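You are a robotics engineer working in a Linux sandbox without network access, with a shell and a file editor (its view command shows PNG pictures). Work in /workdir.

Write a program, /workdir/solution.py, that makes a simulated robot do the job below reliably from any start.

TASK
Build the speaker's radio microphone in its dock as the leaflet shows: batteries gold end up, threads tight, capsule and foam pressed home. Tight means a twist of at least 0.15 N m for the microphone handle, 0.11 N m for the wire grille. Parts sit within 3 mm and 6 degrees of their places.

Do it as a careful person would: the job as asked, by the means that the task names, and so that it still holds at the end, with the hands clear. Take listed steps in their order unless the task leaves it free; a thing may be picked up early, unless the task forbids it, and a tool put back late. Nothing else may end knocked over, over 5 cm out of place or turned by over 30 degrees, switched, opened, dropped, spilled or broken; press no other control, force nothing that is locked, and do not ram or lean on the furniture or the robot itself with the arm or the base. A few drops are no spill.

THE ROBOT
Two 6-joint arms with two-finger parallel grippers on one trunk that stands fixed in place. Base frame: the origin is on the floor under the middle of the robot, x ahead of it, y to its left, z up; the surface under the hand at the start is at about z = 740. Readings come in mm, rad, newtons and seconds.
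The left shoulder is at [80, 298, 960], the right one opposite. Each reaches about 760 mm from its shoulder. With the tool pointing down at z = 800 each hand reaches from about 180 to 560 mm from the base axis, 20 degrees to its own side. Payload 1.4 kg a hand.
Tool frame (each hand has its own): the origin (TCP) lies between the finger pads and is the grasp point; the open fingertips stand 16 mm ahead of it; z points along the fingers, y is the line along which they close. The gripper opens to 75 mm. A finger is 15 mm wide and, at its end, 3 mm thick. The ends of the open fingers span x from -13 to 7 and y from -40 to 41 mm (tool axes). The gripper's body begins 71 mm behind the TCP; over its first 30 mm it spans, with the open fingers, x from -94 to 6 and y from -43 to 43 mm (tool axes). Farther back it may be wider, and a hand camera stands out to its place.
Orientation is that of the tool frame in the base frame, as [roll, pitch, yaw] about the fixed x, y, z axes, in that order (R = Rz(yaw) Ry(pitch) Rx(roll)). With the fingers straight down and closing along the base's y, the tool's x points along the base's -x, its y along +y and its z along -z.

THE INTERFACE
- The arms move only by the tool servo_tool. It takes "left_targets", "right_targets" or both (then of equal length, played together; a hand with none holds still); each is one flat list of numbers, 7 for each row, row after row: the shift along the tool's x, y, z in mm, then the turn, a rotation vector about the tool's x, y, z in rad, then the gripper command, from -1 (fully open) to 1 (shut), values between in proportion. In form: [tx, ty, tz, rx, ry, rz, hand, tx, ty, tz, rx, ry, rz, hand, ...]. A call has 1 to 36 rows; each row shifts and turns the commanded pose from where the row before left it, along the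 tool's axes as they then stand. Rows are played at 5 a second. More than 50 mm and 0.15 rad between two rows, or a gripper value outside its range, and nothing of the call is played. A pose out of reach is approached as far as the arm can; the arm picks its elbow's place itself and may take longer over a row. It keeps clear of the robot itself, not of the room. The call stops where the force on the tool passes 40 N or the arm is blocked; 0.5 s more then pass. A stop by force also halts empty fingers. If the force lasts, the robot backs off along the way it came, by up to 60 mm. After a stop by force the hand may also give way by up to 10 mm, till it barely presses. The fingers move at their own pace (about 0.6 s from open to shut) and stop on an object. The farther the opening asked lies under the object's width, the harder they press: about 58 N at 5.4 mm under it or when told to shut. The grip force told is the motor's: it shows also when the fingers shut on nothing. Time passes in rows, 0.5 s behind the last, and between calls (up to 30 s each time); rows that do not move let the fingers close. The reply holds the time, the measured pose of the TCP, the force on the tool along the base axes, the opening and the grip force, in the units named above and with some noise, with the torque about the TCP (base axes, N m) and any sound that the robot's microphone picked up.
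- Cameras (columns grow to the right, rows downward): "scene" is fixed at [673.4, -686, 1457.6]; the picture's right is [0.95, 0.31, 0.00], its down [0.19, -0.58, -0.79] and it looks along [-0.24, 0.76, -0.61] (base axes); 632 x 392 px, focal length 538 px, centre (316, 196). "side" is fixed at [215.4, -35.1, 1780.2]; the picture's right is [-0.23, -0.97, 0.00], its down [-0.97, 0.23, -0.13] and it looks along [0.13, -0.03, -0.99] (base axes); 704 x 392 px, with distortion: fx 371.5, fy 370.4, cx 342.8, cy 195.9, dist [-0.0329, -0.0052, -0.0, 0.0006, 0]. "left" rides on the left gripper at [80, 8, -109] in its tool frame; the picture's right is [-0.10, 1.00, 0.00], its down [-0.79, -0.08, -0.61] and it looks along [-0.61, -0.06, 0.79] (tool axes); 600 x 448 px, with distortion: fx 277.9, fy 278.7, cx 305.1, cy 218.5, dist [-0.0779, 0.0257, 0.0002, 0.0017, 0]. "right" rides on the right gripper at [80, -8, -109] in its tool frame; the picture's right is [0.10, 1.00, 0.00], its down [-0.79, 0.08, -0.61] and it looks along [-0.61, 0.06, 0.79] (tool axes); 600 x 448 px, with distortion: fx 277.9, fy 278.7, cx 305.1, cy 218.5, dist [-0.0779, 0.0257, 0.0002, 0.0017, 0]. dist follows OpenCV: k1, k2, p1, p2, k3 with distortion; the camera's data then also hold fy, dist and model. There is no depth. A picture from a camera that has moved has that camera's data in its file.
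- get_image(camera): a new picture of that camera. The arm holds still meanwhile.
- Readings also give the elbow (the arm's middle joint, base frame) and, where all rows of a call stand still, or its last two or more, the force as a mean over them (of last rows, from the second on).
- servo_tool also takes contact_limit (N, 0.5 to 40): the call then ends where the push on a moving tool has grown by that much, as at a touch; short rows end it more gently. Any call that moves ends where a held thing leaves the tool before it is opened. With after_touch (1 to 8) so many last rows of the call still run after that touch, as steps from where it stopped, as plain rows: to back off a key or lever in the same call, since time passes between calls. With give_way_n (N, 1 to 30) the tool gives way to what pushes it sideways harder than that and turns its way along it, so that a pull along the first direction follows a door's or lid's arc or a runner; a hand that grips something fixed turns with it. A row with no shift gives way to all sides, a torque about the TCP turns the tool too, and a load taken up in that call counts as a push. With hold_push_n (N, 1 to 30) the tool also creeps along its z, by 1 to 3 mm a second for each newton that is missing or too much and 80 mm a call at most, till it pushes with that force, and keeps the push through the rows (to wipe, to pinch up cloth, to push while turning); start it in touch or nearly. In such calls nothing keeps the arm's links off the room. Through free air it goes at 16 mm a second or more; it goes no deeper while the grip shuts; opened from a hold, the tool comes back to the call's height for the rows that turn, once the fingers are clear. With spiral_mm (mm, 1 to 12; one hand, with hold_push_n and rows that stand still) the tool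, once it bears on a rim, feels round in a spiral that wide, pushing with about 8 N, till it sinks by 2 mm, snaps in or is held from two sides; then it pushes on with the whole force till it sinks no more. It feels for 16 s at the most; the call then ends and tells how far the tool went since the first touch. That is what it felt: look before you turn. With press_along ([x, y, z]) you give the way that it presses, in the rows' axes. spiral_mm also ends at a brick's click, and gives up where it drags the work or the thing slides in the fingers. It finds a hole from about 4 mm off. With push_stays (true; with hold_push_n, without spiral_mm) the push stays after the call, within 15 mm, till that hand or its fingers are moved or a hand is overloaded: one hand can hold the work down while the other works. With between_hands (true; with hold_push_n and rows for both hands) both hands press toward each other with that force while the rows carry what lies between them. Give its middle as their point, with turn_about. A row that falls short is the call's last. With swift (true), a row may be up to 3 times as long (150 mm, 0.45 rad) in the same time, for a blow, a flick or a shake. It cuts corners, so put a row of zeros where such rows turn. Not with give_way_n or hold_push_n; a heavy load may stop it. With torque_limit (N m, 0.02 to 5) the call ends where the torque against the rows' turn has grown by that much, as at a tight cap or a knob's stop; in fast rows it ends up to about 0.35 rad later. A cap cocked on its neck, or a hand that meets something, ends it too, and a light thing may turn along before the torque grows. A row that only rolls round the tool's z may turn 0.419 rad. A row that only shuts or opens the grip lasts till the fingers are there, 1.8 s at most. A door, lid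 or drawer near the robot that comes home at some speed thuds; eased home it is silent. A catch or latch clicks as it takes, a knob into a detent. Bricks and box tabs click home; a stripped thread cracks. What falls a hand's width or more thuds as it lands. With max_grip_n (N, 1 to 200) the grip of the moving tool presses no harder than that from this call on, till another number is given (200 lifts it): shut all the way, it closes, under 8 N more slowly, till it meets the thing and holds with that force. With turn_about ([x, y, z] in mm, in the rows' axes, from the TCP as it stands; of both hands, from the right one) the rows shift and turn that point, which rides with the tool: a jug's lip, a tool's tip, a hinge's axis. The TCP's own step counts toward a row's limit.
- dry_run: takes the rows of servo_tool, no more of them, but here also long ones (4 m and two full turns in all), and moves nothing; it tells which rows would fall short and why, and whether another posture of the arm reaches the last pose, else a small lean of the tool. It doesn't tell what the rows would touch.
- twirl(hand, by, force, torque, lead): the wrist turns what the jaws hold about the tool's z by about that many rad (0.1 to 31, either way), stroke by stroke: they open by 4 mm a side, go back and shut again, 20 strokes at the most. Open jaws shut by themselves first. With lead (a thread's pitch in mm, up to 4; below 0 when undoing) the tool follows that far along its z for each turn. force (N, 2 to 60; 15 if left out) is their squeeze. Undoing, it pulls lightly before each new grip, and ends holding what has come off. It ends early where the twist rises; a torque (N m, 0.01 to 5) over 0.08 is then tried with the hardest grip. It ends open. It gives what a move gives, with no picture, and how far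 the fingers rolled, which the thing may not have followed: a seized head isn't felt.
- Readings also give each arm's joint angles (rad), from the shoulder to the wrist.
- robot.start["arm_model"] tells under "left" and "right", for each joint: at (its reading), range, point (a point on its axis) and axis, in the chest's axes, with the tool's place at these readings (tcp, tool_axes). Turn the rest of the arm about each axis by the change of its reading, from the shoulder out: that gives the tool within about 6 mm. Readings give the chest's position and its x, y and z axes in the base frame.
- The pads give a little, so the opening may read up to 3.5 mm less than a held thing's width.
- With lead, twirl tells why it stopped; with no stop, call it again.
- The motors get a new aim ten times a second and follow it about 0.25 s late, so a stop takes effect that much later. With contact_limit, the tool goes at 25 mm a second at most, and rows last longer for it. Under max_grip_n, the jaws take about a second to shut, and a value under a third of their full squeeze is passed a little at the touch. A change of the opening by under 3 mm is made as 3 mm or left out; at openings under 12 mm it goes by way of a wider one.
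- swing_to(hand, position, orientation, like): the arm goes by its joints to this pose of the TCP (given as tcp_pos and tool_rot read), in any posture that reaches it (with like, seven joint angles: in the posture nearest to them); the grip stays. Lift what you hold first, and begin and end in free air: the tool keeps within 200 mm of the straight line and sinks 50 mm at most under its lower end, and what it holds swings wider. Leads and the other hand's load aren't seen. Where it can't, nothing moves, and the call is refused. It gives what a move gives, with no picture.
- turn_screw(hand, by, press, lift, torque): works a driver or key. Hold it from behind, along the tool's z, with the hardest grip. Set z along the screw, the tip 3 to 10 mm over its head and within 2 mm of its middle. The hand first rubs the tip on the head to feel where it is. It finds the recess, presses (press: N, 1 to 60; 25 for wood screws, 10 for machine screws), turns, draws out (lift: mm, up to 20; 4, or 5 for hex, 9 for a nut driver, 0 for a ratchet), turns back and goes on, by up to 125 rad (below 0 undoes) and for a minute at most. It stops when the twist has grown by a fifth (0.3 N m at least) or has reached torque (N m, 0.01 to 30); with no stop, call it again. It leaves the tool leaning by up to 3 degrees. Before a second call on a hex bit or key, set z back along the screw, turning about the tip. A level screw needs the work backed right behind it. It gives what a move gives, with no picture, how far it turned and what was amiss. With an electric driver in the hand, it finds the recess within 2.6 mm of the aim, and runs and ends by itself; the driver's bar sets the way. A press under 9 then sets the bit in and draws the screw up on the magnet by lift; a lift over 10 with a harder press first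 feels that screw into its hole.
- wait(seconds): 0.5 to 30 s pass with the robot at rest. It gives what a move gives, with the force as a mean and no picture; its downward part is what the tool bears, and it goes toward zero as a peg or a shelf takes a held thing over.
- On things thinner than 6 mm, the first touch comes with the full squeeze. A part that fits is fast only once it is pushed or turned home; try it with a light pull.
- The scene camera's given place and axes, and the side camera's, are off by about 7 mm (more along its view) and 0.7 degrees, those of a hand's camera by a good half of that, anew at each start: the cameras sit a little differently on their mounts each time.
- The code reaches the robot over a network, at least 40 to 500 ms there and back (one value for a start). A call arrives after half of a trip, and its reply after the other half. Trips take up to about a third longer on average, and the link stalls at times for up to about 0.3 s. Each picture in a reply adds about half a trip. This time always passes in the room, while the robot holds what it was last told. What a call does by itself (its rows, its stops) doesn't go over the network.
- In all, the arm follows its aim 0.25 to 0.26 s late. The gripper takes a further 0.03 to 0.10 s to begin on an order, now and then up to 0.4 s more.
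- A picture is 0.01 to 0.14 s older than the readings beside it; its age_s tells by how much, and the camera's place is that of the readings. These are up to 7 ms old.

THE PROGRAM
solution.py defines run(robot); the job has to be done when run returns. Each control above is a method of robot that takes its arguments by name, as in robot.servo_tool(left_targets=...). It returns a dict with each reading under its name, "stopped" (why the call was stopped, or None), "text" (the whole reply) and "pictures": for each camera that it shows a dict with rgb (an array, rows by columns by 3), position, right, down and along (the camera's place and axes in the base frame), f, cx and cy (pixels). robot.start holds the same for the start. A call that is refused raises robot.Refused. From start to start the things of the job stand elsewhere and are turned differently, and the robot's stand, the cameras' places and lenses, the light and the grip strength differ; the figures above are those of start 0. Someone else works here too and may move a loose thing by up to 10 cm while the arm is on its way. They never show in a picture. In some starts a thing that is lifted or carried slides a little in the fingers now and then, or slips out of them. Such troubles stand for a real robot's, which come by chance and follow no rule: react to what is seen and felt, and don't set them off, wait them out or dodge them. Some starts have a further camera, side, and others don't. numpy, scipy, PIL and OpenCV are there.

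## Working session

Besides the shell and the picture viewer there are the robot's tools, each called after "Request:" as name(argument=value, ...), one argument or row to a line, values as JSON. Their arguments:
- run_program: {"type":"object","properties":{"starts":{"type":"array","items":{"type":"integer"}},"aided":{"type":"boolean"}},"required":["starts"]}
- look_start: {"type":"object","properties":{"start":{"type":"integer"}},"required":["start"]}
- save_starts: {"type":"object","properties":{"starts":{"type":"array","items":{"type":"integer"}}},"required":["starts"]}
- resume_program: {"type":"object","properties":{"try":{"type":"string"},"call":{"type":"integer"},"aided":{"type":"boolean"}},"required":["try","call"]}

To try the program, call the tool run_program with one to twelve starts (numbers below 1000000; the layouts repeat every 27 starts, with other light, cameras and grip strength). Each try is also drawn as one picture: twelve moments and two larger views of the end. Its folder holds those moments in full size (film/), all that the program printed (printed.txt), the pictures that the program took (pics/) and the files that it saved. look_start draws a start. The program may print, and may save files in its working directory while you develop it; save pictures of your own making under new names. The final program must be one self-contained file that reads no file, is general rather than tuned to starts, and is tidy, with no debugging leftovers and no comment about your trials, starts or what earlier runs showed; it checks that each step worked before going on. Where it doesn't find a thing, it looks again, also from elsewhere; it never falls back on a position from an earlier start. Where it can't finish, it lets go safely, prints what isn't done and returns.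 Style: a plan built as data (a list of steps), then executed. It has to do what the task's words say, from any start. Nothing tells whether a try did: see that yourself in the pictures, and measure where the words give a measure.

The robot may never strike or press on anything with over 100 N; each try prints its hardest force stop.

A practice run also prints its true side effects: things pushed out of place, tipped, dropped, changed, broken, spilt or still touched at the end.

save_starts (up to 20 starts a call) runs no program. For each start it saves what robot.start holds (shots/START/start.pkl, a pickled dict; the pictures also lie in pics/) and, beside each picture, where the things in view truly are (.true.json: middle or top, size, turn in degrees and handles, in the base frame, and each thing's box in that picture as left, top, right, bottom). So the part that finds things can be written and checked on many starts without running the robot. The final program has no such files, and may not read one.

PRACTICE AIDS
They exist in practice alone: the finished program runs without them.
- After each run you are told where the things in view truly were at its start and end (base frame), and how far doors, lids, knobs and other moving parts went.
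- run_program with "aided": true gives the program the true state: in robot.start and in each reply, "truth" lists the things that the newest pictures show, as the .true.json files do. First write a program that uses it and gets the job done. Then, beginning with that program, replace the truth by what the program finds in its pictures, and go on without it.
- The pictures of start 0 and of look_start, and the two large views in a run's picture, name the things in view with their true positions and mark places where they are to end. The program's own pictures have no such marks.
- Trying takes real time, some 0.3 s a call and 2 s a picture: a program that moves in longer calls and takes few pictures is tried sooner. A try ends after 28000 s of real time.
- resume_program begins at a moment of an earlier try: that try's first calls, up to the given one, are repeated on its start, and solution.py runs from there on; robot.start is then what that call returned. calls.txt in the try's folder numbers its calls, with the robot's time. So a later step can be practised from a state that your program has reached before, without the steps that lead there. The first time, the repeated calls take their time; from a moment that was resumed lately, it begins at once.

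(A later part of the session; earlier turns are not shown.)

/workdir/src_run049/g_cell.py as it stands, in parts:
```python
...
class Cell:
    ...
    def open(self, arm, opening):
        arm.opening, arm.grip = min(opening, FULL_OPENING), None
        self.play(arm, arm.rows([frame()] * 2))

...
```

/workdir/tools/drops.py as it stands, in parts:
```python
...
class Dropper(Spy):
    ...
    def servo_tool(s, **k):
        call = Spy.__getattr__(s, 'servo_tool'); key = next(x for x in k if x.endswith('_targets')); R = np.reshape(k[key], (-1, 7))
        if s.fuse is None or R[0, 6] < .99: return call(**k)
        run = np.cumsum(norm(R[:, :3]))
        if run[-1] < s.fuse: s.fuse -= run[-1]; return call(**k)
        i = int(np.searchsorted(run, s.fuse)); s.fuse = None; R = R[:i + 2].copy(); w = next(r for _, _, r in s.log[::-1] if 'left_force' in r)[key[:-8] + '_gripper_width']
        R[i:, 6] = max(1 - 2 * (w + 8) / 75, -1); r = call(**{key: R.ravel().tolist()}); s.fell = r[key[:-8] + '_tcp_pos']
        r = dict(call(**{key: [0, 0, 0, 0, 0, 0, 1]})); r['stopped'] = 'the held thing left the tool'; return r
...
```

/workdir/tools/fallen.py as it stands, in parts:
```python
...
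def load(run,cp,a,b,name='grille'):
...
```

```bash
cd /workdir && grep -v checkpoint runs/049_start55/out.txt | cut -c1-170 | head -42; echo; grep -v checkpoint runs/049_start66/out.txt | cut -c1-170 | head -16
```

```text
  [32] survey: 14 views, missing []
STEP dock
  pick dock right cost 14.2 opening 75 direct True
  [34] r w74.9 dock:0.71/458/1.0 est [ 671.6 -134.   754.8] t0.1 y32 | [669.0, -142.0, 755.0] t0 y-149.0 z[740.0, 770.0]
  [38] r w74.9 dock:0.68/408/1.0 est [ 671.6 -133.9  754.9] t0.2 y32 | [669.0, -142.0, 755.0] t0 y-149.0 z[740.0, 770.0]
   [40] stopped: stopped in row 10 (right hand): the arm was blocked; the commanded pose is now the measured one
Setback: the right arm was stopped: stopped in row 10 (right hand): the arm was blocked; the commanded pose is now the measured one.
  [45] r w60.7 dock:0.71/418/0.9 est [ 610.6 -183.8  796.5] t6.5 y121 | [607.0, -190.0, 796.0] t6 y-61.0 z[773.0, 820.0]
  [51] r w74.6 dock:0.77/489/1.0 est [ 613.2 -184.8  754.9] t0.2 y118 | [610.0, -192.0, 755.0] t0 y-62.0 z[740.0, 770.0]
  [51] review at [array([ 613.2, -184.8,  754.9])]
  [57] survey: 3 views, missing []
STEP dock
  pick dock right cost 3.0 opening 75 direct True
  [59] r w74.6 dock:0.76/536/1.0 est [ 613.1 -185.5  754.6] t0.2 y118 | [610.0, -192.0, 755.0] t0 y-62.0 z[740.0, 770.0]
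  [62] r w74.6 dock:0.76/464/1.0 est [ 613.2 -185.3  754.6] t0.2 y118 | [610.0, -192.0, 755.0] t0 y-62.0 z[740.0, 770.0]
  [65] r w61.4 dock:0.76/452/0.9 est [ 610.4 -186.9  788. ] t0.6 y118 | [607.0, -193.0, 787.0] t0 y-62.0 z[772.0, 803.0]
  [67] r w61.4 dock:0.68/452/0.9 est [ 408.6 -326.4  795.9] t0.2 y60 | [405.0, -331.0, 796.0] t1 y-120.0 z[780.0, 812.0]
  [73] r w74.9 dock:0.70/518/0.9 est [ 410.2 -327.5  754.9] t0.1 y61 | [407.0, -332.0, 755.0] t0 y-120.0 z[740.0, 770.0]
  [74] r w74.9 dock:0.71/518/0.9 est [ 410.2 -327.4  754.9] t0.2 y61 | [407.0, -332.0, 755.0] t0 y-120.0 z[740.0, 770.0]
STEP barrel
  pick barrel left cost 13.5 opening 56 direct False
  [77] l w55.9 barrel:0.90/221/1.0 est [553.1 187.2 778.4] t0.1 y15 | [555.0, 180.0, 778.0] t0 y-165.0 z[740.0, 817.0]
  [81] l w55.9 barrel:0.88/287/1.0 est [553.2 187.1 778.4] t0.2 y15 | [555.0, 180.0, 778.0] t0 y-165.0 z[740.0, 817.0]
  [84] l w35.0 barrel:0.88/255/0.9 est [553.7 186.3 828.3] t0.4 y16 | [555.0, 179.0, 828.0] t0 y-165.0 z[789.0, 866.0]
  [87] l w35.0 barrel:0.87/256/0.9 est [402.3   1.4 810. ] t0.6 y-120 | [403.0, -3.0, 810.0] t0 y60.0 z[771.0, 848.0]
  [94] l w52.1 barrel:0.87/225/1.0 est [404.7   0.3 778.4] t0.1 y-120 | [405.0, -5.0, 778.0] t0 y60.0 z[740.0, 817.0]
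  pick barrel right cost 1.0 opening 56 direct True
  [97] r w55.9 barrel:0.88/230/1.0 est [404.6   0.5 778.5] t0.0 y-120 | [405.0, -5.0, 778.0] t0 y60.0 z[740.0, 817.0]
  [101] r w55.9 barrel:0.86/289/1.0 est [404.5   0.4 778.4] t0.0 y-120 | [405.0, -5.0, 778.0] t0 y60.0 z[740.0, 817.0]
  [104] r w35.0 barrel:0.85/258/0.9 est [405.2   0.4 828.1] t0.1 y-119 | [406.0, -5.0, 828.0] t0 y60.0 z[789.0, 867.0]
  [106] r w35.0 barrel:0.76/261/0.9 dock:0.68/396/0.8 est [ 409.1 -325.7  826.9] t0.1 y-119 | [406.0, -330.0, 828.0] t0 y57.0 z[789.0, 866.0]
  insert barrel tip [-0.   0.1 38.5] slant 0
  [109] r w35.0 barrel:0.79/260/0.9 dock:0.65/398/0.7 est [ 410.5 -327.5  812.2] t0.2 y-119 | [407.0, -332.0, 813.0] t0 y57.0 z[774.0, 851.0]
  [115] r w35.0 barrel:0.80/258/0.9 dock:0.65/392/0.7 est [ 409.9 -327.5  811.3] t0.3 y-119 | [406.0, -331.0, 812.0] t0 y57.0 z[773.0, 850.0]
  [122] r w35.0 barrel:0.80/258/0.9 dock:0.68/393/0.7 est [ 410.1 -327.5  811.8] t0.1 y-119 | [407.0, -332.0, 812.0] t0 y57.0 z[774.0, 851.0]
  [129] r w35.0 barrel:0.80/261/0.9 dock:0.67/394/0.7 est [ 409.8 -327.4  812.4] t0.4 y-120 | [406.0, -331.0, 813.0] t0 y57.0 z[774.0, 851.0]
  inserted after 28 calls at [ 0.7 -0.3 17. ]
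Setback: the part does not go in.
Setback: the barrel cannot be put there as it is held.
Setback: the barrel cannot be put there as it is held.
Setback: the barrel cannot be put there as it is held.
Setback: the barrel cannot be put there as it is held.

  [30] survey: 14 views, missing []
STEP dock
  [31] r w74.9 dock:0.80/308/1.0 est [329.7 -59.4 754.8] t0.1 y110 | [342.0, -58.0, 755.0] t0 y110.0 z[740.0, 770.0]
STEP barrel
  pick barrel left cost 1.0 opening 56 direct True
  [34] l w56.0 barrel:0.92/219/1.0 est [301.3 128.5 778.4] t0.1 y127 | [311.0, 130.0, 778.0] t0 y-52.0 z[740.0, 817.0]
  [38] l w56.0 barrel:0.85/287/1.0 est [301.7 128.4 778.4] t0.2 y127 | [311.0, 130.0, 778.0] t0 y-52.0 z[740.0, 817.0]
   [40] stopped: stopped in row 4 (left hand): the held thing left the tool; the commanded pose is now the measured one
Setback: the left arm was stopped: stopped in row 4 (left hand): the held thing left the tool; the commanded pose is now the measured one.
  [42] review at [array([304.1, 129.1, 760. ])]
  [202] survey: 45 views, missing ['barrel']
STEP barrel
Setback: the barrel is not found.
  [203] review at [array([584.7, -36.2, 760. ])]
  [362] survey: 45 views, missing ['barrel']
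STEP barrel
```

```bash
cd /workdir && grep -v checkpoint runs/049_start54/out.txt | cut -c1-160 | awk '/STEP handle/{p=1} /STEP six/{p=0} p' | grep -v "stroke\|torque grew" | head -60; cat tools/aims.py tools/calls.py | head -40
```

```text
STEP handle
  pick handle right cost 12.1 opening 58 direct True
  [124] r w57.9 handle:0.71/245/1.0 est [288.5 200.  759.6] t89.7 y-19 | [303.0, 207.0, 760.0] t89 y-19.0 z[739.0, 780.0]
  [130] r w57.9 handle:0.60/287/1.0 est [288.3 199.9 759.6] t89.6 y-19 | [303.0, 207.0, 760.0] t89 y-19.0 z[739.0, 780.0]
  [134] r w38.1 handle:0.78/252/0.9 est [286.2 198.2 796.4] t90.0 y67 | [301.0, 205.0, 796.0] t89 y24.0 z[776.0, 817.0]
  [137] r w38.1 handle:0.76/259/0.9 dock:None est [321.6 375.5 912. ] t0.2 y-89 | [336.0, 383.0, 912.0] t0 y-89.0 z[860.0, 965.0]
  insert handle tip [-6.   1.6 44. ] slant 90
   [139] stopped: stopped in row 1 (right hand): the arm was blocked; the commanded pose is now the measured one
  inserted after 2 calls at [-2.4 -3.2 16.2]
Setback: the right arm was stopped: stopped in row 1 (right hand): the arm was blocked; the commanded pose is now the measured one.
  [144] r w38.1 handle:0.84/255/0.9 est [ 427.7 -220.9  799. ] t90.1 y-89 | [443.0, -214.0, 799.0] t90 y-91.0 z[774.0, 824.0]
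  [150] r w54.1 handle:0.90/250/1.0 est [ 426.5 -219.5  759. ] t90.0 y-90 | [441.0, -212.0, 760.0] t89 y-96.0 z[738.0, 781.0]
  [150] review at [array([ 426.5, -219.5,  759. ]), array([321.4, 365.4, 760. ])]
  [163] survey: 6 views, missing []
STEP handle
  pick handle right cost 5.4 opening 58 direct True
  [166] r w57.9 handle:0.93/182/1.0 est [ 426.4 -219.3  759.4] t89.9 y-90 | [441.0, -212.0, 760.0] t89 y-96.0 z[738.0, 781.0]
  [169] r w57.9 handle:0.82/239/1.0 est [ 426.5 -219.3  759.4] t90.0 y-90 | [441.0, -212.0, 760.0] t89 y-96.0 z[738.0, 781.0]
  [173] r w38.1 handle:0.76/229/0.9 est [ 425.8 -218.2  809. ] t92.3 y-81 | [440.0, -210.0, 808.0] t90 y-92.0 z[787.0, 830.0]
  [176] r w38.1 handle:0.69/228/0.9 dock:None est [322.8 377.6 912.2] t0.3 y-89 | [338.0, 383.0, 912.0] t2 y-100.0 z[859.0, 966.0]
  insert handle tip [-15.6   4.1  63.3] slant 77
  [181] r w38.1 handle:0.71/228/0.9 dock:None est [326.4 376.2 899.3] t0.2 y-90 | [340.0, 382.0, 899.0] t3 y-100.0 z[846.0, 953.0]
  [184] r w38.1 handle:0.72/229/0.9 dock:None est [325.5 375.7 884.1] t0.1 y-90 | [339.0, 382.0, 884.0] t2 y-100.0 z[831.0, 938.0]
  [194] r w38.1 handle:0.74/228/0.9 dock:None est [325.5 373.6 878.8] t1.0 y-90 | [340.0, 380.0, 879.0] t0 y-99.0 z[826.0, 932.0]
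   [195] stopped: stopped in row 3 (right hand): the arm was blocked; the commanded pose is now the measured one
  inserted after 19 calls at [-0.4 -3.9  9.6]
Setback: the right arm was stopped: stopped in row 3 (right hand): the arm was blocked; the commanded pose is now the measured one.
   [196] stopped: stopped in row 8 (right hand): the arm was blocked; the commanded pose is now the measured one
Setback: the right arm was stopped: stopped in row 8 (right hand): the arm was blocked; the commanded pose is now the measured one.
   [197] stopped: stopped in row 6 (right hand): the arm was blocked; the commanded pose is now the measured one
Setback: the right arm was stopped: stopped in row 6 (right hand): the arm was blocked; the commanded pose is now the measured one.
   [198] stopped: stopped in row 6 (right hand): the arm was blocked; the commanded pose is now the measured one
Setback: the right arm was stopped: stopped in row 6 (right hand): the arm was blocked; the commanded pose is now the measured one.
   [199] stopped: stopped in row 7 (right hand): the arm was blocked; the commanded pose is now the measured one
Setback: the right arm was stopped: stopped in row 7 (right hand): the arm was blocked; the commanded pose is now the measured one.
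STEP handle
Setback: a hand is still full.
   [200] stopped: stopped in row 8 (right hand): the arm was blocked; the commanded pose is now the measured one
Setback: the right arm was stopped: stopped in row 8 (right hand): the arm was blocked; the commanded pose is now the measured one.
  [210] r w54.1 handle:0.84/187/1.0 est [292.  -49.3 759. ] t89.9 y-91 | [306.0, -45.0, 760.0] t89 y-92.0 z[732.0, 788.0]
  [210] review at [array([292. , -49.3, 759. ]), array([319.3, 368.6, 760. ])]
  [223] survey: 6 views, missing []
STEP handle
  pick handle right cost 5.4 opening 58 direct True
  [226] r w57.9 handle:0.85/185/1.0 est [291.6 -48.9 759.4] t89.8 y-92 | [306.0, -45.0, 760.0] t89 y-92.0 z[732.0, 788.0]
  [229] r w57.9 handle:0.76/240/1.0 est [291.6 -48.9 759.4] t89.8 y-92 | [306.0, -45.0, 760.0] t89 y-92.0 z[732.0, 788.0]
  [232] r w38.1 handle:0.81/214/0.9 est [290.2 -48.5 805.9] t90.3 y-90 | [305.0, -45.0, 806.0] t90 y-91.0 z[778.0, 834.0]
  [235] r w38.1 handle:0.76/215/0.9 dock:None est [329.2 378.  908.6] t0.3 y-90 | [342.0, 381.0, 909.0] t1 y-71.0 z[856.0, 962.0]
  insert handle tip [-14.6   3.9  64.4] slant 76
  [239] r w38.1 handle:0.78/217/0.9 dock:None est [327.4 378.1 896.6] t0.2 y-90 | [340.0, 381.0, 897.0] t1 y-71.0 z[844.0, 950.0]
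  [242] r w38.1 handle:0.77/215/0.9 dock:None est [326.9 379.2 883.9] t0.2 y-90 | [340.0, 382.0, 884.0] t1 y-71.0 z[831.0, 937.0]
  inserted after 8 calls at [-0.3 -1.8  2.1]
  [250] l w52.2 handle:0.84/208/1.0 est [327.8 377.8 870.8] t0.5 y-90 | [339.0, 382.0, 871.0] t0 y-71.0 z[819.0, 924.0]
  [286] l w52.2 handle:0.79/186/0.9 est [328.  378.5 867.5] t0.6 y-90 | [340.0, 382.0, 867.0] t0 y-89.0 z[815.0, 920.0]
  screwed handle turned 12.9
# aims against readings, call by call: aims.py RUN first last  (uses src_runNNN if there is one)
import sys, os, glob, types
RUN, a, b = sys.argv[1], int(sys.argv[2]), int(sys.argv[3])
if os.path.isdir(f'/workdir/src_run{RUN[:3]}'): os.environ['SRC'] = f'src_run{RUN[:3]}'
exec(open('/workdir/tools/rerun.py').read())
np.set_printoptions(precision=0)
fol = Cell.follow
def follow(s, arm, path, *p, **k):
    try: return fol(s, arm, path, *p, **k)
    finally:
        if s.n() >= a: print(s.n(), 'q', np.round(arm.q, 2).tolist(), 'miss', 1e3 * (path[-1] - arm.q), 'aim-read', 1e3 * (arm.aim - arm.reading), 'droop', 1e3 * arm.droop, 'mm', (arm.world() - arm.fk(path[-1]))[:3, 3], 'F', arm.force, file=sys.stderr)
Cell.follow = follow
c = rerun(RUN, b)
exec(open('/workdir/tools/dev.py').read())
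run, a, b = sys.argv[1], int(sys.argv[2]), int(sys.argv[3])
log = pickle.load(open(f'/workdir/runs/{run}/log.pkl', 'rb'))
for i in range(a, b + 1):
    n, k, r = log[i]
    if n == 'get_image': print(i, 'img', ' '.join('%s %s t%d' % (t['name'][-8:], t['centre'], t['tilt']) for t in r['truth'] if LONG.get(t['name']) in sys.argv[4:])); continue
    h = k.get('hand') or next((x[:-8] for x in k if x.endswith('_targets')), 'left'); R = np.reshape(k.get(h + '_targets', np.zeros(7)), (-1, 7))
    print(i, n[:5], h[0], len(R), 'sum', R[:, :3].sum(0), 'pos', np.array(r[h + '_tcp_pos']), 'F', np.array(r[h + '_force']), 'w', r[h + '_gripper_width'], 'q', np.round(np.array(r[h + '_joint angles'])[JOINTS], 2).tolist(), r['stopped'] or '')
```

```bash
cd /workdir && python3 tools/calls.py 049_start54 137 139 | cut -c1-200;  python3 tools/calls.py 049_start54 194 201 | cut -c1-200; python3 - <<'E'
import pickle
log = pickle.load(open('/workdir/runs/049_start54/log.pkl', 'rb'))
for i in (139, 196):
    print([l for l in log[i][2]['text'].split('\n') if not l.startswith(('chest', 'left_f', 'left_g', 'left_t'))])
E
ls runs/049_start54/film
```

```text
137 img 
138 servo r 2 sum [12.6 -7.8  0.3] pos [321.8 376.  913.1] F [-0.3 -1.7 -0.5] w 38.1 q [1.16, 1.18, 1.14, -0.82, 1.43, 0.14] 
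139 servo r 1 sum [-20.6   3.8   3.4] pos [319.7 376.2 907.6] F [ 0.4  0.4 -1. ] w 38.1 q [1.16, 1.18, 1.14, -0.8, 1.43, 0.14] stopped in row 1 (right hand): the arm was blocked; the commanded pose is
194 img 
195 servo r 3 sum [-6.2  1.6  1.1] pos [323.2 387.9 924.4] F [ 0.2 -0.2 -0.2] w 38.1 q [1.17, 1.17, 0.88, -0.31, 1.43, 0.1] stopped in row 3 (right hand): the arm was blocked; the commanded pose is no
196 servo r 8 sum [-60.3   8.4  -5.5] pos [321.6 384.9 945.8] F [ 0.2  0.2 -1.4] w 38.1 q [1.17, 1.12, 0.87, -0.24, 1.43, 0.1] stopped in row 8 (right hand): the arm was blocked; the commanded pose is
197 servo r 6 sum [-50.    7.6  -5.5] pos [320.8 383.5 960.6] F [-0.4 -0.2 -0.7] w 38.1 q [1.17, 1.1, 0.85, -0.19, 1.42, 0.1] stopped in row 6 (right hand): the arm was blocked; the commanded pose is 
198 servo r 6 sum [-49.8   7.6  -6.1] pos [319.7 380.6 975.9] F [-0.1  0.4 -1. ] w 38.1 q [1.17, 1.07, 0.84, -0.15, 1.42, 0.1] stopped in row 6 (right hand): the arm was blocked; the commanded pose is
199 servo r 7 sum [-49.5   7.8  -6.9] pos [318.6 379.4 992.8] F [ 0.3 -0.5 -1.6] w 38.1 q [1.17, 1.05, 0.79, -0.08, 1.42, 0.1] stopped in row 7 (right hand): the arm was blocked; the commanded pose is
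200 servo r 8 sum [-49.2   7.9  -7.7] pos [ 317.8  378.4 1009.1] F [ 0.4  0.1 -1. ] w 38.1 q [1.17, 1.05, 0.74, -0.02, 1.41, 0.1] stopped in row 8 (right hand): the arm was blocked; the commanded pose
201 servo r 10 sum [-31.2   5.5  -3.8] pos [ 316.8  378.6 1038.7] F [-0.8 -2.5 -2.1] w 38.1 q [1.17, 1.04, 0.66, 0.04, 1.41, 0.1] 
['time: 318.4', 'left_joint angles: [-0.894, 0.038, 0.0, 1.649, 1.398, 1.621, -0.038]', 'left_elbow: [79.0, 323.0, 1224.0]', 'right_tcp_pos: [319.7, 376.2, 907.6]', 'right_tool_rot: [1.208, 1.426, 2.518]', 'right_force: [0.4, 0.4, -1.0]', 'right_ft_torque: [0.01, 0.02, 0.02]', 'right_gripper_width: 38.1', 'right_grip_force: 58.1', 'right_joint angles: [1.162, 1.176, 0.0, 1.141, -0.799, 1.426, 0.143]', 'right_elbow: [165.0, -58.0, 1061.2]', "right joints allow a turn about the tool's z of: [1.92, -2.094]", 'stops so far: 1', 'stopped in row 1 (right hand): the arm was blocked; the commanded pose is now the measured one']
['time: 452.9', 'left_mean force: [-0.05, 0.01, 0.17]', 'left_joint angles: [-0.888, 0.056, 0.0, 1.641, 1.401, 1.627, -0.026]', 'left_elbow: [82.0, 327.1, 1223.8]', 'right_tcp_pos: [321.6, 384.9, 945.8]', 'right_tool_rot: [2.525, 1.356, -2.456]', 'right_force: [0.2, 0.2, -1.4]', 'right_mean force: [0.1, -0.2, -1.66]', 'right_ft_torque: [0.02, 0.04, -0.01]', 'right_gripper_width: 38.1', 'right_grip_force: 57.8', 'right_joint angles: [1.168, 1.121, 0.0, 0.867, -0.239, 1.428, 0.099]', 'right_elbow: [161.0, -63.1, 1075.0]', "right joints allow a turn about the tool's z of: [1.92, -2.094]", 'stops so far: 3', 'stopped in row 8 (right hand): the arm was blocked; the commanded pose is now the measured one']
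00_0s.png
01_27s.png
02_52s.png
03_126s.png
04_164s.png
05_203s.png
06_260s.png
07_330s.png
08_411s.png
09_574s.png
10_722s.png
11_859s.png
```

View /workdir/runs/049_start54/film/07_330s.png

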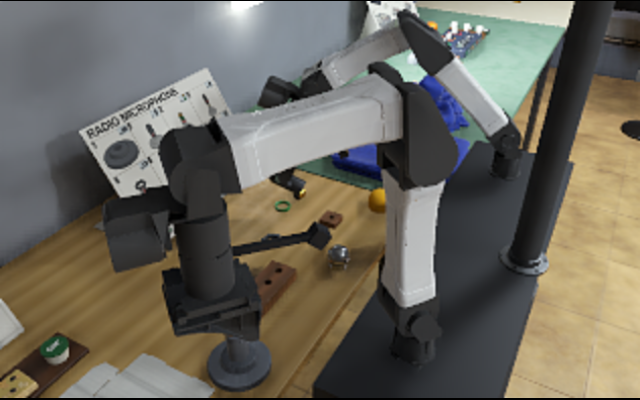

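```bash
cd /workdir && sed -n 137,141p runs/049_start54/calls.txt | cut -c1-150; cat > solution.py <<'E'
import pickle, numpy as np
def run(robot):
    log = pickle.load(open('/workdir/runs/049_start54/log.pkl', 'rb'))
    rows = log[139][1]['right_targets']
    def dry(r): print('DRY', robot.dry_run(right_targets=r)['text'][-400:])
    print(robot.start['right_tcp_pos'])
    dry(rows)
    for d in ([40, 0, 0], [-40, 0, 0], [0, 40, 0], [0, -40, 0], [0, 0, 40], [0, 0, -40]): print(d); dry([*d, 0, 0, 0, 1])
    r = robot.servo_tool(right_targets=rows); print(r['stopped'], r['right_tcp_pos'])
E
```

```text
137 314.8 s get_image
138 316.6 s servo_tool
139 318.4 s servo_tool
140 320.4 s servo_tool
141 321.7 s swing_to
```

Request:
resume_program(
  try="049_start54",
  call=138,
)

```text
start 54: the program ran to its end; ended at 322 s after 8 calls; force stops 0; side effects: rm grip is still touched; picture: runs/050_start54/film.png
truly, at the start (base frame, mm): microphone dock middle [540.0, 181.0, 755.0], turned -76.0 degrees; battery barrel middle [540.0, 29.0, 778.0], turned 96.0 degrees; slim battery middle [343.0, -102.0, 765.0], turned -70.0 degrees; slim battery middle [450.0, 1.0, 765.0], turned -135.0 degrees; six-sided ring middle [479.0, 61.0, 744.0], turned -8.0 degrees; channel ring middle [532.0, -68.0, 744.0], turned -72.0 degrees; microphone handle middle [303.0, 207.0, 760.0], turned -19.0 degrees; microphone capsule middle [517.0, -128.0, 751.0], turned -98.0 degrees; wire grille middle [310.0, 60.0, 766.0], turned -78.0 degrees; foam windscreen middle [322.0, -190.0, 763.0], turned -180.0 degrees; folded blue t-shirt middle [389.0, -437.0, 769.0], turned -89.0 degrees; folded blue t-shirt middle [385.0, -435.0, 749.0], turned -91.0 degrees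; cell holder middle [398.0, 213.0, 753.0], turned -90.0 degrees; pizza box inner wall middle [426.0, 468.0, 741.0], turned to 0.0 degrees (shut 90.0, open 0.0); pizza box wall top middle [426.0, 496.0, 741.0], turned to -0.0 degrees (shut 90.0, open 0.0); pizza box left front ear middle [315.0, 524.0, 741.0], turned to -0.0 degrees (shut 90.0, open 0.0)
truly, at the end (base frame, mm): microphone dock middle [340.0, 382.0, 755.0], turned -120.0 degrees; battery barrel middle [340.0, 382.0, 788.0], turned -121.0 degrees; slim battery middle [336.0, 375.0, 813.0], turned 85.0 degrees; slim battery middle [344.0, 388.0, 813.0], turned 167.0 degrees; six-sided ring middle [479.0, 61.0, 744.0], turned -8.0 degrees; channel ring middle [532.0, -68.0, 744.0], turned -72.0 degrees; microphone handle middle [339.0, 381.0, 882.0], turned -89.0 degrees; microphone capsule middle [517.0, -128.0, 751.0], turned -98.0 degrees; wire grille middle [310.0, 60.0, 766.0], turned -78.0 degrees; foam windscreen middle [322.0, -190.0, 763.0], turned -180.0 degrees; pizza box inner wall middle [426.0, 468.0, 741.0], turned to 0.0 degrees (shut 90.0, open 0.0); pizza box wall top middle [426.0, 496.0, 741.0], turned to -0.0 degrees (shut 90.0, open 0.0); pizza box left front ear middle [315.0, 524.0, 741.0], turned to -0.0 degrees (shut 90.0, open 0.0); cell holder middle [398.0, 213.0, 753.0], turned -90.0 degrees; pizza box front wall middle [426.0, 524.0, 741.0], turned to -0.0 degrees (shut 90.0, open 0.0); pizza box right front ear middle [538.0, 524.0, 741.0], turned to -0.0 degrees (shut 90.0, open 0.0)
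truly, parts that move: pizza box inner wall turns from 90 (shut) to 0 (open) degrees: 0 at the start, 0 to 0 on the way, 0 at the end; pizza box wall top turns from 90 (shut) to 0 (open) degrees: -0 at the start, -0 to -0 on the way, -0 at the end; pizza box left front ear turns from 90 (shut) to 0 (open) degrees: -0 at the start, -0 to -0 on the way, -0 at the end; pizza box front wall turns from 90 (shut) to 0 (open) degrees: -0 at the start, -0 to -0 on the way, -0 at the end; pizza box left side turns from 90 (shut) to 0 (open) degrees: 0 at the start, 0 to 0 on the way, 0 at the end; pizza box right front ear turns from 90 (shut) to 0 (open) degrees: -0 at the start, -0 to -0 on the way, -0 at the end
[321.5, 376.1, 913.0]
DRY every row is in reach
[40, 0, 0]
DRY every row is in reach
[-40, 0, 0]
DRY every row is in reach
[0, 40, 0]
DRY every row is in reach
[0, -40, 0]
DRY every row is in reach
[0, 0, 40]
DRY every row is in reach
[0, 0, -40]
DRY every row is in reach
stopped in row 1 (right hand): the arm was blocked; the commanded pose is now the measured one [320.5, 375.7, 906.3]
```

```bash
cd /workdir; ls; wc -l src/*.py
```

```text
pics
runs
shots
solution.py
solution_v1.py
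src
src_ctx4
src_ctx5
src_ctx6
src_ctx7
src_ctx8
src_ctx9
src_run043
src_run045
src_run048
src_run049
start0
tools
view
    82 src/a_geo.py
    77 src/b_chain.py
   175 src/c_shapes.py
   100 src/d_picture.py
   275 src/e_belief.py
   182 src/f_arm.py
   192 src/g_cell.py
   313 src/h_finding.py
   287 src/i_planning.py
   199 src/j_handling.py
   216 src/k_mating.py
    90 src/l_job.py
  2188 total
```

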